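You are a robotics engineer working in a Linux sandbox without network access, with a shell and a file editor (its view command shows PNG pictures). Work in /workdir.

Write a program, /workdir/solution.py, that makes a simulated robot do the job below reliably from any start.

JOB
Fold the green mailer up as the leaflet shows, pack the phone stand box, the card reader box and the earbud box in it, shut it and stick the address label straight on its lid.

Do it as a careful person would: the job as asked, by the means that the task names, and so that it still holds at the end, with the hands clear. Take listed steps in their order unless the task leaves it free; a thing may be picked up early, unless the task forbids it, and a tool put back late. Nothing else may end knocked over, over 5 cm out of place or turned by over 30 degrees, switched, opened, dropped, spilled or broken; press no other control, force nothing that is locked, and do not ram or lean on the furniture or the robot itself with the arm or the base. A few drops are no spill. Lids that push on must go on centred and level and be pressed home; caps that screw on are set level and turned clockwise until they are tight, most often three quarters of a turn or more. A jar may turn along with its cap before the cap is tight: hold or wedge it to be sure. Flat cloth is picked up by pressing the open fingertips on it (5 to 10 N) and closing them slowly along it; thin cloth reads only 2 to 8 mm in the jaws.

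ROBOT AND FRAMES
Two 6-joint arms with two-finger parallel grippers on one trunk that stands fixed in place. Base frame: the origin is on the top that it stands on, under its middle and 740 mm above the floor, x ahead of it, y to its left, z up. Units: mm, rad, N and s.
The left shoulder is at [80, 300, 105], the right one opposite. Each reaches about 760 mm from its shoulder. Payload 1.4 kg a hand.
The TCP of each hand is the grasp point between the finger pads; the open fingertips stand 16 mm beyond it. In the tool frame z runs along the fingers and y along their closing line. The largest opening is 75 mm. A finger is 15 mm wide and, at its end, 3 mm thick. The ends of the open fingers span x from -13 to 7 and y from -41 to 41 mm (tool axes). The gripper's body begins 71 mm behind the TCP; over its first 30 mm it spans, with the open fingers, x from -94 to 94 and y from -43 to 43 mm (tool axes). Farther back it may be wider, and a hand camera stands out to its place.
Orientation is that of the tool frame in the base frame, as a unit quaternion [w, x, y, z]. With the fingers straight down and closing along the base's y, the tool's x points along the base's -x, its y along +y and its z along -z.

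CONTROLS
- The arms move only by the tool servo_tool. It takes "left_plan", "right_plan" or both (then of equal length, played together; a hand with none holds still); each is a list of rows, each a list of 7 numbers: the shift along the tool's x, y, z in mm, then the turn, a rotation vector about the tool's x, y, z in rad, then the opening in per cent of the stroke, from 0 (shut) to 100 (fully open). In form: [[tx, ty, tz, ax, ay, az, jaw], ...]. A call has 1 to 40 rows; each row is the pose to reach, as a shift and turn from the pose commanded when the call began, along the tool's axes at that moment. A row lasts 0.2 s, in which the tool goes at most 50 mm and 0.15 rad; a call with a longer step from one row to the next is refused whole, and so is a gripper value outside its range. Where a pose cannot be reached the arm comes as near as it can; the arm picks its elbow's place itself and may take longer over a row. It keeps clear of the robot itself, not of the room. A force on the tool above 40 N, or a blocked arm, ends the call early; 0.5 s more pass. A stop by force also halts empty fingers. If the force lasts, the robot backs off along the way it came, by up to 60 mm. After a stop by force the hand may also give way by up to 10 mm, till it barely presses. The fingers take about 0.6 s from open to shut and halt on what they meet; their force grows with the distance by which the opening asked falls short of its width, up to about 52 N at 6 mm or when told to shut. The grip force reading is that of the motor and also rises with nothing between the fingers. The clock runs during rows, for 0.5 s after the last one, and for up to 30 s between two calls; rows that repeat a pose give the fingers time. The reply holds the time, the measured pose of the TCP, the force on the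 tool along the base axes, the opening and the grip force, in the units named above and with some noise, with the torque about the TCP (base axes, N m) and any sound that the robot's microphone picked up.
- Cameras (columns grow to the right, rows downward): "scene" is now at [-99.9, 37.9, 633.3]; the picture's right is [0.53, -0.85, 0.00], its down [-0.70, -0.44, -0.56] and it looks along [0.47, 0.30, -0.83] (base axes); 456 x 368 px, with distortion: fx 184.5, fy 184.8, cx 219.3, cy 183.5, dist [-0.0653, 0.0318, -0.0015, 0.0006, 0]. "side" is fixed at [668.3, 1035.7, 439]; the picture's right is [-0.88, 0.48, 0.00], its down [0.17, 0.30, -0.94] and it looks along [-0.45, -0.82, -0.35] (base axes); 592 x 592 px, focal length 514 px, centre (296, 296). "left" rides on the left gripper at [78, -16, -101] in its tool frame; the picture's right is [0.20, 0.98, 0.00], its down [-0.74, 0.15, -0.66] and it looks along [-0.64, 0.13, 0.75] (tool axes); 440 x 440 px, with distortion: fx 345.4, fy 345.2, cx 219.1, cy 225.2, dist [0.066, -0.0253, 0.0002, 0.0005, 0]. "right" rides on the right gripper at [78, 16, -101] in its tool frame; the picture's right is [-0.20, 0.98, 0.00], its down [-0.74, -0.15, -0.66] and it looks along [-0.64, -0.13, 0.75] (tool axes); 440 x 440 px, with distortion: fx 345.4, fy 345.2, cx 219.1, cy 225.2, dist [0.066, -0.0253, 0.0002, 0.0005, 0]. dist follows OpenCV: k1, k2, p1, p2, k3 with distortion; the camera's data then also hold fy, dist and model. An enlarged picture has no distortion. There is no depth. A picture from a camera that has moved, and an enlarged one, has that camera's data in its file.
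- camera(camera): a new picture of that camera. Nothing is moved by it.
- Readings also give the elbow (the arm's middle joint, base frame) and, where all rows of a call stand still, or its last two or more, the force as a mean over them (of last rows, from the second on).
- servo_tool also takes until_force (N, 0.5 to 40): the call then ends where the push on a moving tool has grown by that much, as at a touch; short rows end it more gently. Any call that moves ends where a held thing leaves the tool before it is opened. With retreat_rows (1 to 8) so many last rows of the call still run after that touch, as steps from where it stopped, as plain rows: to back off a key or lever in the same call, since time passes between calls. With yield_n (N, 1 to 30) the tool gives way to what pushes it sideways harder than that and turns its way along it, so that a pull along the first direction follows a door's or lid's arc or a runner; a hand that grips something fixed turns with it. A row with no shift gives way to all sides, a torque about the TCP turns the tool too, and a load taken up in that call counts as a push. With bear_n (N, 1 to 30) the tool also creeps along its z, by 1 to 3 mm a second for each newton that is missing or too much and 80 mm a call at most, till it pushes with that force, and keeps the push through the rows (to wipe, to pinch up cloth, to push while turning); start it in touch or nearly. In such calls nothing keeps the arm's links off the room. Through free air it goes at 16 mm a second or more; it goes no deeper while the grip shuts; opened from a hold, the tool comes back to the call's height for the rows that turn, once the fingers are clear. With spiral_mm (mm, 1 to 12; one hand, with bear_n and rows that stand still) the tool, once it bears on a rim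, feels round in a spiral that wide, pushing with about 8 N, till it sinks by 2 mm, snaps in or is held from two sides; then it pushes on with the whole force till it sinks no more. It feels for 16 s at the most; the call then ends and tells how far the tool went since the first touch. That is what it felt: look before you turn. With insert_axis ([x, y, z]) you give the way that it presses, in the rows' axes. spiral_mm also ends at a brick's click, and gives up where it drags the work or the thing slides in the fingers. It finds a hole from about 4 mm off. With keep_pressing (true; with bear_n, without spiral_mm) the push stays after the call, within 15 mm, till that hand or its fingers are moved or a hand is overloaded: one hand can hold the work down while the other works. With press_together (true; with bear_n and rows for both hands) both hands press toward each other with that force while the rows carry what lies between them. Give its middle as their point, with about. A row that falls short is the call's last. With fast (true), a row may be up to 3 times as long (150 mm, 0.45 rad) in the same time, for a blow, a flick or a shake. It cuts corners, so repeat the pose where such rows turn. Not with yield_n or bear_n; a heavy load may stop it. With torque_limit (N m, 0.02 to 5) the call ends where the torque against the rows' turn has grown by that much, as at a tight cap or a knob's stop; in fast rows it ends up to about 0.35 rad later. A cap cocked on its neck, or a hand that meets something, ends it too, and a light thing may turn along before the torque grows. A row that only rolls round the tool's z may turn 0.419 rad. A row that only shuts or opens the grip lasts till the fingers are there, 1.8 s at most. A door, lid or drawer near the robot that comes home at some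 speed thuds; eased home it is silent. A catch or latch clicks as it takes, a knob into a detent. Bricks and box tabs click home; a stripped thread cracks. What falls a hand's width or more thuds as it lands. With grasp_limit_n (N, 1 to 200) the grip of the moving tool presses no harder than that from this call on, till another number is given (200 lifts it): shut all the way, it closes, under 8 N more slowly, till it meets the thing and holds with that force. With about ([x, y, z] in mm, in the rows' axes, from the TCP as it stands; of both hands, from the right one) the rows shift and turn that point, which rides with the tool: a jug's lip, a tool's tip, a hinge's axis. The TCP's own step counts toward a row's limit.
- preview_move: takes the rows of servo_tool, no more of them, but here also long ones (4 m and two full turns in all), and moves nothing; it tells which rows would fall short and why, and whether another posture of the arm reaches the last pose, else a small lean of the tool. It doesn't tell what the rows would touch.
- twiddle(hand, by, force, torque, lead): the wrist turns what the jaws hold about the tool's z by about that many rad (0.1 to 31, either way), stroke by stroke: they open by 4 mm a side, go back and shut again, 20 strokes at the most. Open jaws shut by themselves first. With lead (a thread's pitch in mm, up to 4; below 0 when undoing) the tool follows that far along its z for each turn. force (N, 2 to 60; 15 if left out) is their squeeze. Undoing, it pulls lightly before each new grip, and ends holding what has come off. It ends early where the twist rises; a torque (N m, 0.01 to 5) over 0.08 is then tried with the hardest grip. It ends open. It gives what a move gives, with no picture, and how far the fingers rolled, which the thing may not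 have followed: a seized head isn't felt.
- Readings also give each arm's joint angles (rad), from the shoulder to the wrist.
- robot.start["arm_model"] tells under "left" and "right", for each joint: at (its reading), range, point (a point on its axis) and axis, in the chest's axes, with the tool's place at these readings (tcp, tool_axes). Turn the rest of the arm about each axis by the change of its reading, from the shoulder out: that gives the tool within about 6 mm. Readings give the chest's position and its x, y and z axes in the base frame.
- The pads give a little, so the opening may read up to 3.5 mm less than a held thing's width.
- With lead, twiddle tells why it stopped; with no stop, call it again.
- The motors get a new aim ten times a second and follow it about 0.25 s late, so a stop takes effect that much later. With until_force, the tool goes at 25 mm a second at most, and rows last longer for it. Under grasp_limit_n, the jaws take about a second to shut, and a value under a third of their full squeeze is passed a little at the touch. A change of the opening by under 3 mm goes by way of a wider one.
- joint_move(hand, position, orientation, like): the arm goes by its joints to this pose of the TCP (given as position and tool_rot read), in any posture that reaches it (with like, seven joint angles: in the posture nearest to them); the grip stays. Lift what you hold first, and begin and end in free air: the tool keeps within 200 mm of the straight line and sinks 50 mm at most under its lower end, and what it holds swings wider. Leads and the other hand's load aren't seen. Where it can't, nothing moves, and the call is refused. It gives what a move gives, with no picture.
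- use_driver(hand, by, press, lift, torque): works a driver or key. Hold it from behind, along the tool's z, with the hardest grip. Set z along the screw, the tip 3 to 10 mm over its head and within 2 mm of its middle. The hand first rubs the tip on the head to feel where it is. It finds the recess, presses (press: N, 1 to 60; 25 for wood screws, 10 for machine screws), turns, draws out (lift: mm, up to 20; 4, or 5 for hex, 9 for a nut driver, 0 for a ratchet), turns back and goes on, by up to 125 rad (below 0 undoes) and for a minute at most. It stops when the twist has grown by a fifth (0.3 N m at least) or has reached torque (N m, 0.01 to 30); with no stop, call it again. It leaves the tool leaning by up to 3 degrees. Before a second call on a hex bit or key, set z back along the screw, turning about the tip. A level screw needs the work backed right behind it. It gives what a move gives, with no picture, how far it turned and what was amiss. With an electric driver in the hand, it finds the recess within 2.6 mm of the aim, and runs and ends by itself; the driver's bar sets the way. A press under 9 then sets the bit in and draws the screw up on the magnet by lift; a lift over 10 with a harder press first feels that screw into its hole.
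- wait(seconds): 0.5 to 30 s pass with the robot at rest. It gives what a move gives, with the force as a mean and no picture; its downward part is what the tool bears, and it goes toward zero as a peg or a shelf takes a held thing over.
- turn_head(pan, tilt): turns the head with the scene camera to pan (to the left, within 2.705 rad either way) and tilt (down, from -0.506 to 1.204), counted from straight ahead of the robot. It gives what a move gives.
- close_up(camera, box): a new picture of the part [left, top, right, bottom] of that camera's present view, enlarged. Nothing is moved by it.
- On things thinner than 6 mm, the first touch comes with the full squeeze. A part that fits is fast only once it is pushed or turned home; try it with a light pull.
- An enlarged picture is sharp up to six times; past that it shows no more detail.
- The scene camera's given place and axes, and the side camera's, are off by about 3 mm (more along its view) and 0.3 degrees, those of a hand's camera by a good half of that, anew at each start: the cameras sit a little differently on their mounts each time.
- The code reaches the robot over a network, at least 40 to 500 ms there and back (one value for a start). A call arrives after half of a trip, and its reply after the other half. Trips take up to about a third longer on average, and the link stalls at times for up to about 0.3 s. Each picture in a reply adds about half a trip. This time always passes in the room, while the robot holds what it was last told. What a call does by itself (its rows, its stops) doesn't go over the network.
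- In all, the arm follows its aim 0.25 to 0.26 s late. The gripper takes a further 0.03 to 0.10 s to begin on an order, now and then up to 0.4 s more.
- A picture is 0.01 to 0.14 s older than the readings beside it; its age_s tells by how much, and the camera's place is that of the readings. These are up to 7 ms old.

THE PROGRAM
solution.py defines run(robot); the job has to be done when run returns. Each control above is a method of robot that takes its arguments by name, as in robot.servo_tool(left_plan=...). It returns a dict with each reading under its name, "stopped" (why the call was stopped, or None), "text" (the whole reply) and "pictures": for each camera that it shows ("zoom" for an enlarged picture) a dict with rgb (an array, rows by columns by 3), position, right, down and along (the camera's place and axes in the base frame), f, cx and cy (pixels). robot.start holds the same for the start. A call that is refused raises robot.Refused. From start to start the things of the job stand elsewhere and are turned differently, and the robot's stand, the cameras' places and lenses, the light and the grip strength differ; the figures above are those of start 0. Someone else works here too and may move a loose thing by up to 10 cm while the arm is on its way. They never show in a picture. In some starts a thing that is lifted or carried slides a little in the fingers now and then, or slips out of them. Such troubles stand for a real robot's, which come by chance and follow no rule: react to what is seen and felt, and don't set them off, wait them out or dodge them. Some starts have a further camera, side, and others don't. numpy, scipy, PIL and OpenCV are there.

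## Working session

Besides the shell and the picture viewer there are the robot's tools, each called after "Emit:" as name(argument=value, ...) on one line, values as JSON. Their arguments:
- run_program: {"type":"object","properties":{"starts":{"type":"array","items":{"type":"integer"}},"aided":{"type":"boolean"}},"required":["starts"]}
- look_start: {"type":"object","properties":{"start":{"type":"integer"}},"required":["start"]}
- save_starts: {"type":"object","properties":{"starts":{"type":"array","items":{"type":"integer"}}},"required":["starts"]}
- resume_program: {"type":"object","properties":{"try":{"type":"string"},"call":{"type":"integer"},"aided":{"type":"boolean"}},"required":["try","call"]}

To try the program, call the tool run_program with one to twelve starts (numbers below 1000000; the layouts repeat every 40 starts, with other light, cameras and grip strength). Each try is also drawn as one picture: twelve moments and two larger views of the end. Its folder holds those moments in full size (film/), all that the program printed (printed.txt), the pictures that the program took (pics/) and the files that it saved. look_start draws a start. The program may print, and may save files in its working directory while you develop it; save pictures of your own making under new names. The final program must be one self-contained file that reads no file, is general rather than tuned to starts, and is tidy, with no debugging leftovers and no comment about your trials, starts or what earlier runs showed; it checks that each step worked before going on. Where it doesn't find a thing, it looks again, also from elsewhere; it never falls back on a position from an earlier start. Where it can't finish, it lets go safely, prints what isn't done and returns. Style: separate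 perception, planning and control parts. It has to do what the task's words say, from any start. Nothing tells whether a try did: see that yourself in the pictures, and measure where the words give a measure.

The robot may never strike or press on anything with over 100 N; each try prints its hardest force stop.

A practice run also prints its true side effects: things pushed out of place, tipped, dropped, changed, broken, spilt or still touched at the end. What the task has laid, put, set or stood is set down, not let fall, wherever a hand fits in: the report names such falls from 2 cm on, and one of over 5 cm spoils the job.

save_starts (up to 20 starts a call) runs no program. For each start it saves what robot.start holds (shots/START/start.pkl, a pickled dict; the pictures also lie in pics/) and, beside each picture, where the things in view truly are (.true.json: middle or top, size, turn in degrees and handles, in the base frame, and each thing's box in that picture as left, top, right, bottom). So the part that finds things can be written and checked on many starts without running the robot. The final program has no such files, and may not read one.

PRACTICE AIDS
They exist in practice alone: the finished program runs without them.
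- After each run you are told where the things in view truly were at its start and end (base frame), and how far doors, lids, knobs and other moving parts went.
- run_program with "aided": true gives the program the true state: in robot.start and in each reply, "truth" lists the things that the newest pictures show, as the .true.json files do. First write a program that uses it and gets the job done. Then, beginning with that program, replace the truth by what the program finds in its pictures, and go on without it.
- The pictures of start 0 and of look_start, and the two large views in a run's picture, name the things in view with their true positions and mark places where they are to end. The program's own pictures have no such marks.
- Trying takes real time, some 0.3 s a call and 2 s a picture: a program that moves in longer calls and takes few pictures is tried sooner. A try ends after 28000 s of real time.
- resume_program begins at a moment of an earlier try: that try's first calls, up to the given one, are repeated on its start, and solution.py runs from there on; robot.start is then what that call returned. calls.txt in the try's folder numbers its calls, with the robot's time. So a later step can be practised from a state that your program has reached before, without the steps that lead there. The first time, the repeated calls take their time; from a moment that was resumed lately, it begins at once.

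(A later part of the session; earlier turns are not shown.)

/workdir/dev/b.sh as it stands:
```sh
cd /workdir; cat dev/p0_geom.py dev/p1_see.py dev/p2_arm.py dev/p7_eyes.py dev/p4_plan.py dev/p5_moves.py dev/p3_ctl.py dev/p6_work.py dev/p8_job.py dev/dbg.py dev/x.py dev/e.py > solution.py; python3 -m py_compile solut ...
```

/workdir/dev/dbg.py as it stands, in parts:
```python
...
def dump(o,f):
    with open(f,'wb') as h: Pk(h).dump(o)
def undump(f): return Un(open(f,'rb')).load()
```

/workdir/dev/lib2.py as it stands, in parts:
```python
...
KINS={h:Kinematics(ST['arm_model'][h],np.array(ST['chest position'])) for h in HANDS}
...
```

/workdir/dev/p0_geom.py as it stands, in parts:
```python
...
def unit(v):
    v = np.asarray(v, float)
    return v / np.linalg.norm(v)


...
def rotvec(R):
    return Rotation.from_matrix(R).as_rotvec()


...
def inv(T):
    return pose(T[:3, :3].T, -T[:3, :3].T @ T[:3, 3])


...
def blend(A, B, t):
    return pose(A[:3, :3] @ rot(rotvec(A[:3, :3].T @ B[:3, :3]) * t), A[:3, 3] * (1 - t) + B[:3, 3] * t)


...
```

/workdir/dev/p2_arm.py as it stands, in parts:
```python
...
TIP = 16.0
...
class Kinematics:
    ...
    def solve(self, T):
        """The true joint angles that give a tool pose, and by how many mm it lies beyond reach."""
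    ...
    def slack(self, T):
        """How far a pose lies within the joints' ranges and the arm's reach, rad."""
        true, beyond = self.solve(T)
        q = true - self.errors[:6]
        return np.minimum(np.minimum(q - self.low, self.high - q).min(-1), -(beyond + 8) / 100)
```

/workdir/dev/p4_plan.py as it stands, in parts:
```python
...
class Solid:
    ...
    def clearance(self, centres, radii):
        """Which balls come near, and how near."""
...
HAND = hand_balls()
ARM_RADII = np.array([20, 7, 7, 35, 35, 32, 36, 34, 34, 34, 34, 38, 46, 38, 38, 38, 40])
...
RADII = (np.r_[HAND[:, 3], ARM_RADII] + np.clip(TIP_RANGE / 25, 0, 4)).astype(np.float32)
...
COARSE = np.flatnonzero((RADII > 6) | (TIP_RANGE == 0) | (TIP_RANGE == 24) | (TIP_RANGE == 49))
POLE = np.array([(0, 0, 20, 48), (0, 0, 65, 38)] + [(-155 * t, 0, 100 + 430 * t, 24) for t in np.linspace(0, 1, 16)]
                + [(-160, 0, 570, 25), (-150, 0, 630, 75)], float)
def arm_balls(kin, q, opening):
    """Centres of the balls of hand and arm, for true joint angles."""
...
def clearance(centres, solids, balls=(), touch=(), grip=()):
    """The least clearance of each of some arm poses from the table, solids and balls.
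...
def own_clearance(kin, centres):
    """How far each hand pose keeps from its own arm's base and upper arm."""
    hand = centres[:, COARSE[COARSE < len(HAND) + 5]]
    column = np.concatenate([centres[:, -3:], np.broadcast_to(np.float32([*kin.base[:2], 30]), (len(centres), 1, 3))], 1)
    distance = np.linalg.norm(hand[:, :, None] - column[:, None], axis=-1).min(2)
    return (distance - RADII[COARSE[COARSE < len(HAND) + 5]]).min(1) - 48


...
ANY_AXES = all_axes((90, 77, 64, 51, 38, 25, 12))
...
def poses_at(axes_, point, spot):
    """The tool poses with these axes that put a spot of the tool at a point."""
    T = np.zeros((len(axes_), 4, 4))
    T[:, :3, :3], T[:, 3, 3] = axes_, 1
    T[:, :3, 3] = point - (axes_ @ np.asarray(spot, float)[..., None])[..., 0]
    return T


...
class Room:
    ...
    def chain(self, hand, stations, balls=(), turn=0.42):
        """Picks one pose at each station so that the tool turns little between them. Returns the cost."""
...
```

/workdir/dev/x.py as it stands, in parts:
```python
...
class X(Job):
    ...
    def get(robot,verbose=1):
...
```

View /workdir/runs/044_start18/film.png

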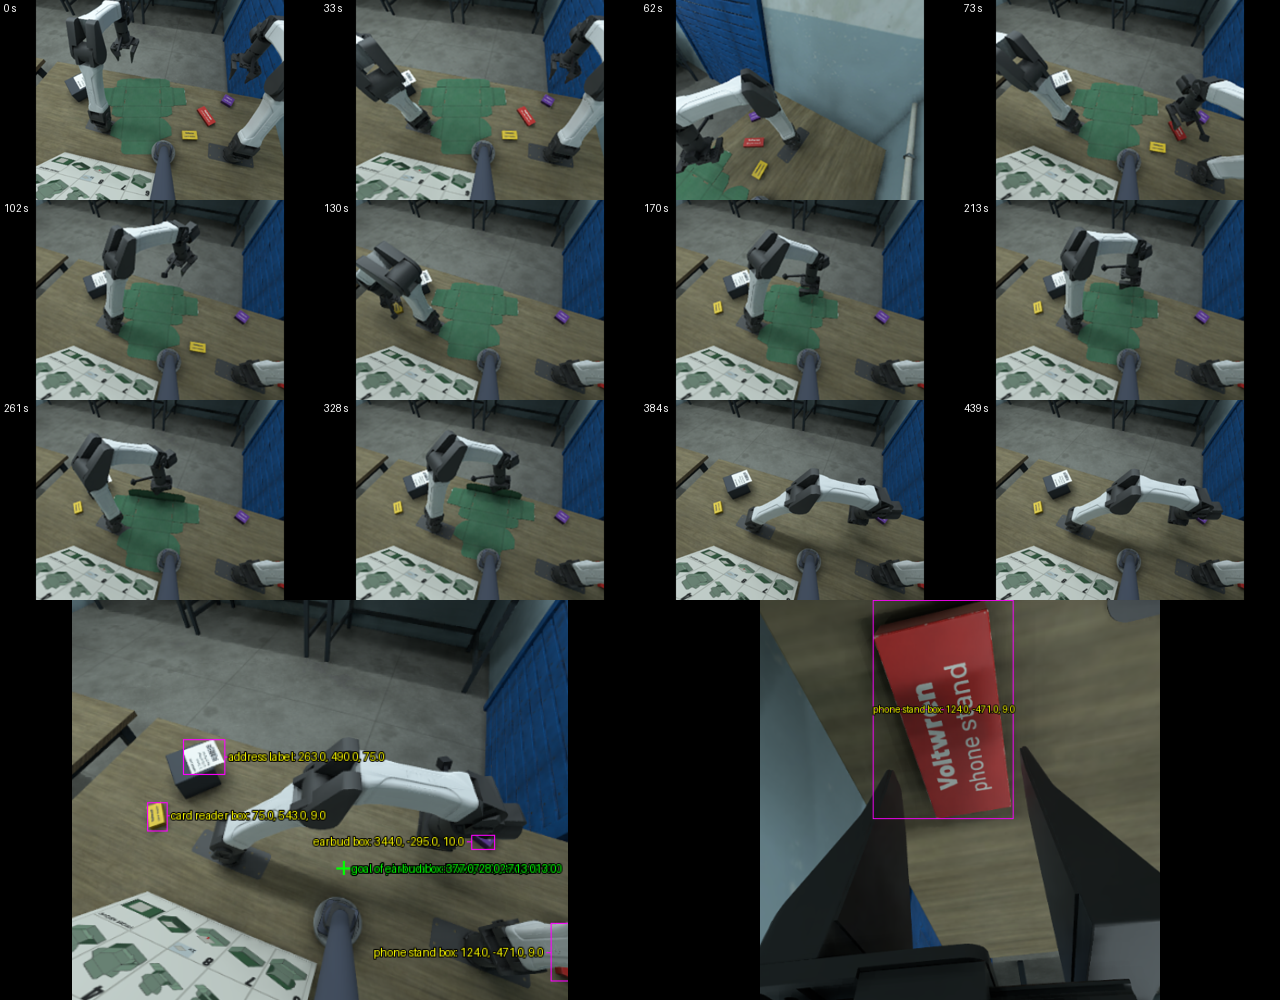

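```bash
cd /workdir; cp dev/e.py dev/e_main.py
cat > dev/e.py <<'E'
def main(robot):
    c=X.get(robot,1); rng=np.random.default_rng(1); out=[]
    for k in range(230):
        h='left' if k%3 else 'right'; a=c.arms[h]; K=a.kin; mode=k%5==4
        for _ in range(3000):
            R=ANY_AXES[rng.integers(len(ANY_AXES))]; b=rng.uniform(-1.5,0.5)*K.side; u=np.array([np.cos(b),np.sin(b),0]); z=rng.uniform(-10,90)
            if mode: end=np.array([0,0,z]); u=unit([1,rng.uniform(-.5,1.5)*K.side,0])
            else: end=np.r_[K.base[:2],z]
            T=np.array([poses_at(R[None],end+u*r,(0,0,TIP))[0] for r in np.arange(340,20,-8)])
            ok=K.slack(T)>0.03; n=np.argmin(np.r_[ok,False])
            if n<6: continue
            q=K.solve(T[:n])[0]; C=arm_balls(K,q,0); own=own_clearance(K,C); pole=clearance(C+np.float32([0,0,0]),{},(),('table',)) if 0 else None
            d=np.min(np.linalg.norm(C[:,COARSE][:,:,None]-POLE[:,:3],axis=-1)-POLE[:,3]-RADII[COARSE][:,None],axis=(1,2))
            if (mode and d[0]>50 and d[-1]<10 and own.min()>30) or (not mode and own[0]>45 and own[-1]<25 and d.min()>50): break
        else: continue
        jaw=100*(k%2); rows=[[*map(float,D[:3,3]),*map(float,rotvec(D[:3,:3])),jaw] for D in inv(a.sent)@T[:n]]
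        try: r=robot.preview_move(**{h+'_plan':rows})
        except robot.Refused as e: print('refused',str(e)[:100]); continue
        if k<3: print(r['text'][:900])
        out.append((h,mode,T[:n],jaw,r['text']))
    dump(out,'prev.pkl')
E
sh dev/b.sh; cat dev/p2_arm.py | sed -n 1,126p | cut -c1-170
```

```text
# ----------------------------------------------------------------------------
# The arms' model. Joint vectors and poses may be stacked along leading axes.
# ----------------------------------------------------------------------------

JOINTS = [0, 1, 3, 4, 5, 6]
TIP = 16.0
FULL = 75.0
# Sections of a finger, from its tip back: z, least x, thickness.
FINGER = np.array([(TIP, -5, 3), (-5, -24, 7), (-30, -46, 16), (-42, -61, 21), (-54, -94, 25), (-66, -94, 25)])


def finger_points(opening, side):
    """Corner points of one finger in the tool frame, section by section."""
    return np.array([[(x, side * (opening / 2 + t), z) for x in (back, 7) for t in (0, thick)] for z, back, thick in FINGER])


class Kinematics:
    """The chain as the readings give it, and the errors by which the true arm departs from it."""

    UPPER, FORE, CRANK, WRIST, HAND, ASIDE = 264.0, 245.0, 60.0, 74.0, 166.2, 44.0
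    # Spread of: joint offsets, sag per N m, play with the last turn, play with gravity, camera shift and turn,
    # base shift and tilt, and of what is left over, which holds only near one posture.
    SPREAD = np.concatenate([[.013, .013, .016, .045, .03, .045], [1e-5, .002, .002, .012, .015, .01], [.002] * 6,
                             [1e-5, 1e-5, 1e-5, .005, .004, .006], [1.5] * 3, [.003] * 3, [2] * 3, [.008, .012], [.0015] * 3, [.003] * 3])
    LOCAL = slice(35, None)

    def __init__(self, model, chest):
        self.rest = np.array(model["at"])[JOINTS]
        self.low, self.high = np.array(model["range"])[JOINTS].T
        self.base = np.array([*(np.array(model["point"][0]) + chest)[:2], model["point"][1][2] + chest[2]])
        self.side = np.sign(self.base[1])
        self.adopt(np.zeros(len(self.SPREAD)))

    def adopt(self, errors):
        self.errors, self.frame = errors, self.frame_for(errors)

    def frame_for(self, errors):
        """How the whole arm is displaced: so that the joints' offsets leave the tool about where it is read at rest."""
        ends = self.as_read(self.rest + np.outer((0, 1), errors[:6]))[:, :3, 3]
        return shift(errors[30:33] + ends[0] - ends[1]) @ turn_about(self.base, [*errors[33:35], 0])

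    def chain(self, q):
        """The true tool's pose, and each joint's place and axis."""
        T, places, turns = self.plain_chain(q)
        return self.frame @ T, apply(self.frame, places), turns @ self.frame[:3, :3].T

    def as_read(self, q):
        return self.plain_chain(q)[0]

    def plain_chain(self, q):
        q = np.asarray(q, float)
        a, b, c, d, e, f = np.moveaxis(q[..., None], -2, 0)
        out = np.cos(a) * EX - self.side * np.sin(a) * EY
        across = np.cross(EZ, out)

        def along(angle):
            return np.sin(angle) * out + np.cos(angle) * EZ

        under = along(b + c + d + np.pi / 2)
        shoulder = self.base + 20 * out
        elbow = shoulder + self.UPPER * along(b)
        wrist = elbow + self.FORE * along(b + c) - self.CRANK * along(b + c + np.pi / 2)
        centre = wrist + self.WRIST * along(b + c + d)
        z = np.sin(e) * along(b + c + d) - self.side * np.cos(e) * across
        x = np.cos(f) * under - self.side * np.sin(f) * np.cross(z, under)
        T = np.zeros(q.shape[:-1] + (4, 4))
        T[..., :3, :] = np.stack([x, np.cross(z, x), z, centre + self.HAND * z + self.ASIDE * x], -1)
        T[..., 3, 3] = 1
        places = np.stack([self.base + 0 * out, shoulder, elbow, wrist, centre, centre], -2)
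        return T, places, np.stack([0 * out - self.side * EZ, across, across, across, -self.side * under, -self.side * z], -2)

    def forward(self, q):
        return self.chain(q)[0]

    def solve(self, T):
        """The true joint angles that give a tool pose, and by how many mm it lies beyond reach."""
        T = inv(self.frame) @ T
        x, z = T[..., :3, 0], T[..., :3, 2]
        centre = T[..., :3, 3] - self.HAND * z - self.ASIDE * x - self.base
        heading = np.arctan2(centre[..., 1], centre[..., 0])
        out = np.stack([np.cos(heading), np.sin(heading), 0 * heading], -1)
        pitch = np.arctan2(dot(z, out), z[..., 2]) % (2 * np.pi)
        under = np.cos(pitch)[..., None] * out - np.sin(pitch)[..., None] * EZ
        r = dot(centre, out) - 20 - self.WRIST * np.sin(pitch)
        h = centre[..., 2] - self.WRIST * np.cos(pitch)
        fore, span = np.hypot(self.FORE, self.CRANK), np.hypot(r, h)
        bend = np.arccos(np.clip((span ** 2 - self.UPPER ** 2 - fore ** 2) / (2 * self.UPPER * fore), -1, 1))
        b = np.arctan2(r, h) - np.arctan2(fore * np.sin(bend), self.UPPER + fore * np.cos(bend))
        c = bend + np.arctan2(self.CRANK, self.FORE)
        e = np.arccos(np.clip(-self.side * dot(z, np.cross(EZ, out)), -1, 1))
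        f = np.arctan2(-self.side * dot(x, np.cross(z, under)), dot(x, under))
        return np.stack([-self.side * heading, b, c, pitch - b - c, e, f], -1), span - self.UPPER - fore

    def gravity(self, q):
        """Rough torque of the arm's weight on each joint, N m."""
        T, places, turns = self.plain_chain(q)
        masses = np.array([0, 1.2, 1.0, 0.45, 0.35, 0.7])
        centres = places.copy()
        centres[..., 1:3, :] = (places[..., 1:3, :] + places[..., 2:4, :]) / 2
        centres[..., 3, :] = places[..., 4, :]
        centres[..., 5, :] = T[..., :3, :] @ np.array([-38, 0, -90, 1])
        beyond = np.cumsum(masses[::-1])[::-1, None]
        lever = np.cumsum((centres * masses[:, None])[..., ::-1, :], -2)[..., ::-1, :] - beyond * places
        return 9.81e-3 * (turns[..., 1] * lever[..., 0] - turns[..., 0] * lever[..., 1])

    def departure(self, q, heading=0.0, errors=None):
        """True joint angles less the read ones; heading tells which way each joint last turned."""
        e = self.errors if errors is None else errors
        load = self.gravity(q)
        return e[:6] + e[6:12] * load + e[12:18] * heading + e[18:24] * np.tanh(load / 0.03) + e[self.LOCAL]

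    def true_pose(self, q, heading=0.0):
        return self.forward(q + self.departure(q, heading))

    def inverse(self, T):
        """The joint readings that put the true tool at T, or as near as the joints' ranges allow."""
        true = self.solve(T)[0]
        return np.clip(true - self.departure(true - self.errors[:6]), self.low, self.high)

    def slack(self, T):
        """How far a pose lies within the joints' ranges and the arm's reach, rad."""
        true, beyond = self.solve(T)
        q = true - self.errors[:6]
        return np.minimum(np.minimum(q - self.low, self.high - q).min(-1), -(beyond + 8) / 100)
```

Emit:
run_program(starts=[23], aided=true)

```text
start 23: the program ran to its end; ended at 26 s after 230 calls; force stops 0; side effects: none; picture: runs/045_start23/film.png
truly, at the start (base frame, mm): green mailer middle [259.0, 95.0, 2.0], turned 86.0 degrees; phone stand box middle [284.0, -264.0, 9.0], turned 64.0 degrees; green mailer inside top [255.0, 95.0, 3.0], turned 86.0 degrees; card reader box middle [3.0, -109.0, 9.0], turned 95.0 degrees; earbud box middle [328.0, -152.0, 10.0], turned -24.0 degrees; address label middle [266.0, 519.0, 75.0], turned 106.0 degrees; green mailer right front ear middle [360.0, 216.0, 2.0], turned to -0.0 degrees (shut 90.0, open 0.0); green mailer right inner wall middle [272.0, 301.0, 2.0], turned to 0.0 degrees (shut 90.0, open 0.0); green mailer right wall top middle [270.0, 266.0, 2.0], turned to 0.0 degrees (shut 90.0, open 0.0); green mailer right outer wall middle [268.0, 230.0, 2.0], turned to 0.0 degrees (shut 90.0, open 0.0); green mailer front wall middle [352.0, 89.0, 2.0], turned to 0.0 degrees (shut 90.0, open 0.0); green mailer right back ear middle [175.0, 228.0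, 2.0], turned to 0.0 degrees (shut 90.0, open 0.0); green mailer left inner wall middle [246.0, -112.0, 2.0], turned to 0.0 degrees (shut 90.0, open 0.0); label feeder middle [230.0, 509.0, 38.0], turned 106.0 degrees; green mailer left front ear middle [343.0, -38.0, 2.0], turned to -0.0 degrees (shut 90.0, open 0.0); green mailer left wall top middle [248.0, -77.0, 2.0], turned to 0.0 degrees (shut 90.0, open 0.0)
truly, at the end (base frame, mm): green mailer middle [259.0, 95.0, 2.0], turned 86.0 degrees; phone stand box middle [284.0, -264.0, 9.0], turned 64.0 degrees; green mailer inside top [255.0, 95.0, 3.0], turned 86.0 degrees; card reader box middle [3.0, -109.0, 9.0], turned 95.0 degrees; earbud box middle [328.0, -152.0, 10.0], turned -24.0 degrees; address label middle [266.0, 519.0, 75.0], turned 106.0 degrees; green mailer right front ear middle [360.0, 216.0, 2.0], turned to -0.0 degrees (shut 90.0, open 0.0); green mailer right inner wall middle [272.0, 301.0, 2.0], turned to 0.0 degrees (shut 90.0, open 0.0); green mailer right wall top middle [270.0, 266.0, 2.0], turned to 0.0 degrees (shut 90.0, open 0.0); green mailer right outer wall middle [268.0, 230.0, 2.0], turned to 0.0 degrees (shut 90.0, open 0.0); green mailer front wall middle [352.0, 89.0, 2.0], turned to 0.0 degrees (shut 90.0, open 0.0); green mailer right back ear middle [175.0, 228.0, 2.0], turned to 0.0 degrees (shut 90.0, open 0.0); green mailer left inner wall middle [246.0, -112.0, 2.0], turned to 0.0 degrees (shut 90.0, open 0.0); label feeder middle [230.0, 509.0, 38.0], turned 106.0 degrees; green mailer left front ear middle [343.0, -38.0, 2.0], turned to -0.0 degrees (shut 90.0, open 0.0); green mailer left wall top middle [248.0, -77.0, 2.0], turned to 0.0 degrees (shut 90.0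, open 0.0)
truly, parts that move: green mailer right front ear turns from 90 (shut) to 0 (open) degrees: -0 at the start, -0 to -0 on the way, -0 at the end; green mailer right inner wall turns from 90 (shut) to 0 (open) degrees: 0 at the start, 0 to 0 on the way, 0 at the end; green mailer right wall top turns from 90 (shut) to 0 (open) degrees: 0 at the start, 0 to 0 on the way, 0 at the end; green mailer right outer wall turns from 90 (shut) to 0 (open) degrees: 0 at the start, 0 to 0 on the way, 0 at the end; green mailer front wall turns from 90 (shut) to 0 (open) degrees: 0 at the start, 0 to 0 on the way, 0 at the end; green mailer right back ear turns from 90 (shut) to 0 (open) degrees: 0 at the start, 0 to 0 on the way, 0 at the end; green mailer left inner wall turns from 90 (shut) to 0 (open) degrees: 0 at the start, 0 to 0 on the way, 0 at the end; green mailer left front ear turns from 90 (shut) to 0 (open) degrees: -0 at the start, -0 to -0 on the way, -0 at the end
```

```bash
cd /workdir; head -c 1800 runs/045_start23/log.txt; cat > dev/t32.py <<'E'
from lib2 import *
import re,collections
O=undump('/workdir/runs/045_start23/prev.pkl'); print(len(O))
print(collections.Counter(re.sub(r'[\d.]+','#',o[4])[:170] for o in O).most_common(6))
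E
cd dev; python3 t32.py
```

```text
right hand would fall short: row 17, 18, 19, 20 (row 17: the arm would meet the robot's body; short by 3.0 mm and 0.0 rad; no clear posture reaches the last pose from here; it does with the tool turned by [0.052, 0.227, -0.122] rad about the base axes)
left hand would fall short: row 28, 29, 30, 31, 32, 33, 34, 35, 36, 37, 38, 39, 40 (row 28: the arm would meet the robot's body; short by 11.0 mm and 0.0 rad; no clear posture reaches the last pose from here)
left hand would fall short: row 21, 22, 23, 24, 25, 26, 27, 28, 29, 30, 31, 32, 33, 34, 35, 36, 37, 38, 39 (row 21: the arm would meet the robot's body; short by 6.0 mm and 0.0 rad; no clear posture reaches the last pose from here)
230
[("left hand would fall short: row #, #, #, #, #, #, #, #, #, #, #, #, #, # (row #: the arm would meet the robot's body; short by # mm and # rad; no clear posture reaches th", 13), ("left hand would fall short: row #, #, #, #, #, #, #, # (row #: the arm would meet the robot's body; short by # mm and # rad; no clear posture reaches the last pose from h", 12), ("left hand would fall short: row #, #, #, #, #, #, #, #, #, #, #, # (row #: the arm would meet the robot's body; short by # mm and # rad; no clear posture reaches the last", 12), ("left hand would fall short: row #, #, #, #, #, #, #, #, #, #, #, #, #, #, #, #, #, #, # (row #: the arm would meet the robot's body; short by # mm and # rad; no clear pos", 11), ("left hand would fall short: row #, #, #, #, #, #, #, #, #, # (row #: the arm would meet the robot's body; short by # mm and # rad; no clear posture reaches the last pose ", 10), ("left hand would fall short: row #, #, #, #, #, #, #, #, #, #, #, #, # (row #: the arm would meet the robot's body; short by # mm and # rad; no clear posture reaches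 the l", 9)]
```

```bash
cd /workdir; cat > dev/t32.py <<'E'
from lib2 import *
import re,collections
O=undump('/workdir/runs/045_start23/prev.pkl'); D=[]; N=[]
for h,mode,T,jaw,t in O:
    m=re.search(r'row (\d+): ([^;]*); short by ([\d.]+) mm',t); K=KINS[h]
    if not m or 'body' not in m[2]: N.append((h,mode,T[-1] if not m else T[max(int(m[1])-2,0)],jaw)); continue
    i=int(m[1])-1
    if i==0: continue
    D.append((h,mode,blend(T[i],T[i-1],min(float(m[3])/8,1.3)),jaw))
def info(h,mode,T,jaw):
    K=KINS[h]; q=K.solve(T)[0]; C=arm_balls(K,q[None],jaw*.75); c=C[0]
    ax=np.linalg.norm(c[:-9,:2]-K.base[:2],axis=1)-RADII[:-9]; k=ax.argmin()
    d=np.linalg.norm(c[:,None]-POLE[:,:3],axis=-1)-POLE[:,3]-RADII[:,None]; kk=np.unravel_index(d.argmin(),d.shape)
    return own_clearance(K,C)[0],ax[k],k,c[k,2],d.min(),kk,np.degrees(q)
for mode in (0,1):
    I=[info(*d) for d in D if d[1]==mode]; print(mode,len(I),'own',np.percentile([i[0] for i in I],[0,10,50,90,100]),'axis',np.percentile([i[1] for i in I],[0,10,50,90,100]),'pole',np.percentile([i[4] for i in I],[0,10,50,90,100]))
    for i in sorted(I,key=lambda i:-i[4 if mode else 0])[::max(1,len(I)//22)]: print('  own %.0f axis %.0f ball %d z%.0f pole %.0f'%i[:5],tuple(map(int,i[5])),i[6].round())
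    I=[info(*d) for d in N if d[1]==mode]; print(' free',len(I),np.round([i[4 if mode else 0] for i in I]))
print(len(HAND)); dump(D,'/workdir/dev/selfhit.pkl')
E
cd dev; python3 t32.py
```

```text
0 173 own [-20.3  -11.84  -1.84  17.97  59.49] axis [-38.75 -26.29  46.25  77.6  124.46] pole [ 63.28 103.46 186.52 238.93 245.03]
  own 59 axis 103 ball 123 z258 pole 117 (120, 1) [ 66. -13. 150.  47. 116. -80.]
  own 30 axis 48 ball 123 z246 pole 106 (120, 1) [ 71. -26. 161.  37. 115. -75.]
  own 21 axis 83 ball 111 z138 pole 147 (116, 1) [ 30. -20. 135.  81. 110.  96.]
  own 17 axis 83 ball 106 z89 pole 163 (116, 1) [ 16. -18. 146.  64.  94.  89.]
  own 14 axis 19 ball 123 z320 pole 103 (128, 8) [-66. -40. 143.  66.  66.  26.]
  own 8 axis 64 ball 116 z138 pole 142 (96, 1) [ 34.  -6. 136.  67.  70. -42.]
  own 6 axis 86 ball 109 z66 pole 195 (3, 0) [-13.  26. 138.  74.  53.   3.]
  own 4 axis -27 ball 123 z236 pole 105 (100, 1) [ 73. -55. 168.  32. 107. -31.]
  own 3 axis -20 ball 123 z312 pole 137 (116, 3) [ 32. -51. 147.  58.  90.  53.]
  own 1 axis -22 ball 123 z316 pole 171 (116, 3) [ 11. -51. 145.  61.  81.  35.]
  own -0 axis 66 ball 116 z115 pole 243 (132, 0) [-48.  21. 136.  60.  32. -24.]
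  own -1 axis -9 ball 123 z284 pole 91 (128, 8) [-49. -48. 154.  60.  53. -85.]
  own -2 axis 48 ball 123 z277 pole 189 (51, 0) [ -10.  -30.  153.   70.   39. -106.]
  own -2 axis 34 ball 123 z326 pole 152 (0, 0) [ 38. -36. 141.  81.  51. -81.]
  own -3 axis 2 ball 123 z306 pole 221 (132, 0) [ 25. -45. 148.  53. 101. -31.]
  own -4 axis 57 ball 116 z135 pole 243 (132, 0) [-55.   7. 140.  56.  42. -11.]
  own -4 axis 49 ball 116 z143 pole 230 (128, 10) [ -2. -22. 139.  51. 113. -11.]
  own -5 axis 5 ball 123 z289 pole 161 (99, 0) [ 62. -44. 153.  51. 124.  37.]
  own -6 axis 60 ball 116 z103 pole 237 (132, 0) [-25.  12. 138.  55.  28. -28.]
  own -7 axis -16 ball 123 z225 pole 179 (120, 5) [ 63. -69. 169.  25. 132. -11.]
  own -8 axis -31 ball 123 z246 pole 80 (128, 7) [-48. -56. 165.  28.  36. -22.]
  own -9 axis 54 ball 116 z90 pole 149 (50, 0) [ 17.  13. 136.  81.  41. -76.]
  own -12 axis 52 ball 116 z198 pole 236 (132, 0) [-21.   2. 130.  78.  63. -15.]
  own -14 axis 36 ball 116 z162 pole 143 (53, 0) [ 24. -14. 141.  61.  65.  -0.]
  own -17 axis 78 ball 15 z9 pole 212 (53, 0) [-15.  34. 132.  73.  55. -17.]
 free 11 [135. 168.   3.  -3.  -9. 175. 153. 123.   9. 159. 145.]
1 39 own [ 36.37  67.62 120.03 174.18 240.69] axis [ 24.53  91.03 178.48 259.7  319.71] pole [-14.65  -8.54   1.48  13.37  55.76]
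  own 161 axis 287 ball 116 z98 pole 56 (124, 5) [ 88.  42.  95.  40. 142. -39.]
  own 241 axis 320 ball 123 z175 pole 54 (123, 3) [ 87.  41. 104.  21. 168.  40.]
  own 103 axis 193 ball 116 z120 pole 33 (103, 1) [ 74.  26. 103.  66.  68. -35.]
  own 188 axis 226 ball 123 z163 pole 15 (122, 2) [ 87.  29. 134. -51. 147. -71.]
  own 106 axis 54 ball 123 z275 pole 13 (1, 0) [ 79. -28. 153.   8.  67. -55.]
  own 129 axis 217 ball 116 z92 pole 12 (114, 0) [ 87.  33. 121.  20. 155. -43.]
  own 142 axis 216 ball 116 z38 pole 11 (114, 0) [ 88.  41. 116.  13. 168. -28.]
  own 123 axis 105 ball 123 z321 pole 10 (111, 3) [ 91. -18. 135.  27. 104.  36.]
  own 84 axis 145 ball 116 z63 pole 9 (53, 0) [ 60.   2. 140.  11.  44.  -1.]
  own 120 axis 185 ball 116 z74 pole 8 (97, 1) [ 75.   8. 124.  33.  69. -35.]
  own 197 axis 263 ball 123 z310 pole 7 (100, 2) [ 85.  17. 102.  60.  90. -77.]
  own 71 axis 25 ball 123 z249 pole 6 (96, 3) [ 97. -35. 162.   1.  96. -49.]
  own 66 axis 117 ball 123 z321 pole 5 (100, 3) [ 90. -15. 133.  38. 100. -32.]
  own 164 axis 227 ball 123 z360 pole 5 (116, 5) [ 91.   8. 100.  72. 103.  55.]
  own 173 axis 193 ball 123 z300 pole 4 (116, 4) [ 81.   3. 123.  41.  92.  99.]
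  own 141 axis 259 ball 116 z198 pole 4 (46, 1) [ 97.  26.  97.  62. 129. -45.]
  own 36 axis 90 ball 116 z55 pole 4 (120, 2) [ 90.   3. 144.  31. 168.  16.]
  own 178 axis 266 ball 49 z97 pole 3 (116, 0) [ 84.  25. 100.  69. 141.  90.]
  own 98 axis 120 ball 123 z308 pole 2 (102, 2) [ 90. -14. 136.  34. 101. -50.]
  own 124 axis 200 ball 116 z129 pole 1 (87, 1) [ 84.  11. 111.  46.  93.  12.]
  own 118 axis 183 ball 100 z32 pole 1 (120, 0) [ 86.  29. 122.  74. 143. -57.]
  own 118 axis 185 ball 116 z101 pole 1 (46, 1) [ 76.   7. 123.  46.  78. -50.]
  own 118 axis 161 ball 123 z334 pole 0 (3, 1) [ 82.  -6. 122.  39.  83.  21.]
  own 68 axis 190 ball 116 z133 pole 0 (97, 0) [ 90.  36. 100.  74. 117.  -2.]
  own 61 axis 118 ball 123 z294 pole -0 (53, 1) [ 65. -13. 139.  22.  46. -12.]
  own 122 axis 91 ball 123 z248 pole -1 (116, 0) [ 75. -14. 154. -10. 106.  49.]
  own 108 axis 139 ball 123 z180 pole -3 (3, 0) [ 59.  13. 156. -29.  34.  64.]
  own 130 axis 204 ball 109 z85 pole -3 (115, 1) [ 87.  20. 115.  68. 102. -61.]
  own 123 axis 109 ball 123 z191 pole -4 (116, 0) [ 72.   4. 161. -49. 112.  65.]
  own 101 axis 166 ball 99 z76 pole -4 (119, 3) [ 92.  11. 127.  57. 111. -70.]
  own 104 axis 71 ball 123 z259 pole -4 (99, 1) [ 94. -21. 155.   2. 120.  27.]
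  own 133 axis 210 ball 109 z171 pole -5 (117, 5) [ 95.   8. 103.  86. 110.  94.]
  own 73 axis 134 ball 93 z63 pole -6 (120, 1) [ 90.   9. 135.  59. 138.  82.]
  own 128 axis 215 ball 116 z174 pole -7 (114, 5) [ 99.  14. 110.  46. 128. -35.]
  own 113 axis 178 ball 123 z300 pole -8 (114, 5) [ 99.   0. 126.  24. 135. -22.]
  own 40 axis 121 ball 116 z126 pole -9 (119, 1) [ 90.  21. 125.  56. 138.  -8.]
  own 140 axis 112 ball 123 z286 pole -11 (116, 3) [ 82. -14. 142.  19. 112. 103.]
  own 153 axis 178 ball 123 z334 pole -11 (102, 3) [ 98.  -2. 118.  52. 113. -63.]
  own 115 axis 138 ball 123 z319 pole -15 (120, 6) [101. -10. 130.  51. 141.  78.]
 free 6 [ 4. -7. -7. 93. -7. 93.]
116
```

```bash
cd /workdir; cat > dev/t33.py <<'E'
from lib2 import *
from scipy.optimize import least_squares
D=[d for d in undump('/workdir/dev/selfhit.pkl') if not d[1]]
Q=[];Cs=[];Ps=[];Bs=[]
for h,m,T,jaw in D:
    K=KINS[h]; q=K.solve(T)[0]; Cs.append(arm_balls(K,q[None],jaw*.75)[0]); Ps.append(K.chain(q)[1]); Bs.append(K.base); Q.append(q)
Cs,Ps,Bs,Q=map(np.array,(Cs,Ps,Bs,Q)); n=len(HAND); R=np.r_[HAND[:,3],ARM_RADII][:n+7]
grp=np.r_[np.where(HAND[:,3]==0,0,np.where(HAND[:,3]<20,1,2)),3,4,4,5,5,5,5]
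def seg(C,a,b):
    t=np.clip(((C-a[:,None])*(b-a)[:,None]).sum(-1)/((b-a)**2).sum(-1)[:,None],0,1); return np.linalg.norm(C-a[:,None]-t[...,None]*(b-a)[:,None],axis=-1)
def model(p,full=False):
    C=Cs[:,:n+7]; r=R+np.r_[0,p[3:8]][grp]
    d=np.stack([seg(C,Ps[:,1],Ps[:,2])-p[0],seg(C,Bs*[1,1,0],Bs*[1,1,0]+[0,0,p[8]])-p[1],np.linalg.norm(C-Ps[:,1][:,None],axis=-1)-p[2]],1)-r
    return d if full else d.min((1,2))
s=least_squares(model,[48,48,48,0,0,0,0,0,50.],loss='soft_l1',f_scale=3); print(s.x,Bs[0]); e=model(s.x); print(np.percentile(e,[0,5,25,50,75,90,95,100]))
d=model(s.x,True).reshape(len(e),-1).argmin(1); import collections; print(collections.Counter(zip(map(int,d//(n+7)),map(int,grp[d%(n+7)]))))
for i in np.argsort(-e)[:14]: print('%.0f'%e[i],d[i]//(n+7),grp[d[i]%(n+7)],np.degrees(Q[i]).round(),D[i][3])
E
cd dev; python3 t33.py
```

```text
[31.52 38.71 45.   13.14  7.21  4.46 -0.   17.05 60.36] [  60.1 -300.3  105. ]
[-11.31  -9.38  -5.12  -0.28   5.26  14.56  24.38  52.71]
Counter({(2, 1): 69, (2, 3): 47, (0, 3): 23, (2, 2): 18, (1, 3): 9, (1, 1): 3, (1, 0): 2, (2, 5): 1, (2, 0): 1})
53 2 1 [ 66. -13. 150.  47. 116. -80.] 0
50 2 1 [ 66.  -8. 132.  73.  70. -97.] 0
43 2 1 [-78.  21. 142.  57.  54.  34.] 0
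34 2 3 [ 46. -21. 150.  41. 141.  41.] 0
29 2 2 [ 71. -26. 161.  37. 115. -75.] 0
29 2 2 [ 54. -51. 161.  37.  68. -65.] 0
28 2 1 [ 33.  -5. 141.  69.  43. -86.] 0
26 2 1 [-70. -15. 150.  50.  65.  40.] 0
25 2 1 [-73.  24. 136.  66.  63.  41.] 100
24 2 1 [ 74. -10. 134.  67.  97. -33.] 100
24 2 1 [ 80. -33. 157.  48. 128. -49.] 0
23 2 2 [ 25. -42. 161.  41.  73.  70.] 0
20 2 1 [ 51. -23. 142.  61.  77. -57.] 0
18 2 3 [ 43. -23. 149.  36. 125.  23.] 0
```

```bash
cd /workdir; cat >> dev/t33.py <<'E'
R2=RADII[:n+7]; idx=COARSE[COARSE<n+5]
def m2(p):
    C=Cs[:,idx]; up=Cs[:,-4:]; low=Bs*[1,1,0]+[0,0,p[3]]
    d=np.concatenate([np.linalg.norm(C[:,:,None]-up[:,None],axis=-1)-[p[0],p[0],p[0],p[1]],np.linalg.norm(C-low[:,None],axis=-1)[...,None]-p[2]],-1)
    return (d.min(2)-RADII[idx]).min(1)
from scipy.optimize import minimize
for tau in (.9,.95):
  s=minimize(lambda p:np.maximum(tau*m2(p),(tau-1)*m2(p)).mean(),[48,60,60,20.],method='Nelder-Mead'); print(s.x,np.percentile(m2(s.x),[0,5,25,50,75,90,95,100]))
E
cd dev; python3 t33.py | tail -2
```

```text
[36.21 70.8  64.36 17.77] [-34.65 -30.49 -25.19 -20.41  -8.78  -0.14   6.69  36.69]
[36.21 77.52 65.47 18.55] [-41.38 -37.2  -31.72 -26.74 -14.69  -3.86   0.    29.96]
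```

```bash
cd /workdir; cat >> dev/t33.py <<'E'
print('plate')
def m3(p,full=False):
    C=Cs[:,idx]; up=Cs[:,-4:]; B=Bs*[1,1,0]
    fixed=np.stack([B+[p[5],y,p[3]] for y in (-p[4],-p[4]/2,0,p[4]/2,p[4])]+[B+[0,0,50]],1)
    d=np.concatenate([np.linalg.norm(C[:,:,None]-up[:,None],axis=-1)-[p[0],p[0],p[0],p[1]],np.linalg.norm(C[:,:,None]-fixed[:,None],axis=-1)-([p[2]]*5+[p[6]])],-1)-RADII[idx][:,None]
    return d if full else d.min((1,2))
for tau in (.5,.9):
  best=min((minimize(lambda p:np.maximum(tau*m3(p),(tau-1)*m3(p)).mean(),np.array([40,55,40,0,80,0,50.])+np.random.randn(7)*8,method='Nelder-Mead') for _ in range(8)),key=lambda s:s.fun); s=best; print(s.x,np.percentile(m3(s.x),[0,5,25,50,75,90,95,100]))
e=m3(s.x); d=m3(s.x,True).reshape(len(e),-1).argmin(1)
for i in np.argsort(-e)[:10]: print('%.0f'%e[i],idx[d[i]//10],d[i]%10,np.degrees(Q[i]).round(),D[i][3],(D[i][2][:3,3]-Bs[i]*[1,1,0]).round())
E
cd dev; python3 t33.py | sed -n '/plate/,$p'
```

```text
plate
[ 35.07  47.33  17.72  40.1  135.73  22.79  11.48] [-22.48  -7.97  -3.3    0.     3.66  11.71  17.99  27.67]
[ 35.78  64.04  64.81  14.65 132.5  -21.07 -38.88] [-69.62 -24.89 -18.55 -13.65  -6.92  -0.14   1.64  13.04]
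13 114 3 [ 54. -51. 161.  37.  68. -65.] 0 [ 88. 163.  31.]
12 109 3 [-13.  26. 138.  74.  53.   3.] 0 [86. 86. 51.]
11 109 3 [ 51. -23. 142.  61.  77. -57.] 0 [  83. -106.   37.]
7 113 3 [ 25. -42. 161.  41.  73.  70.] 0 [  99. -142.   24.]
6 109 3 [-27.  23. 142.  64.  69.  17.] 0 [75. 42. 10.]
5 109 3 [-72.   6. 142.  69.  51.   4.] 0 [124. -35.  57.]
5 111 3 [ 30. -20. 135.  81. 110.  96.] 0 [104. -43.  67.]
4 81 3 [ 38. -28. 135.  77.  78.  19.] 0 [41. 95. 96.]
2 108 3 [-26. -29. 139.  77. 101. 101.] 0 [115.  46.  65.]
2 111 3 [ 51. -42. 139.  75. 100.  86.] 0 [  68. -106.   90.]
```

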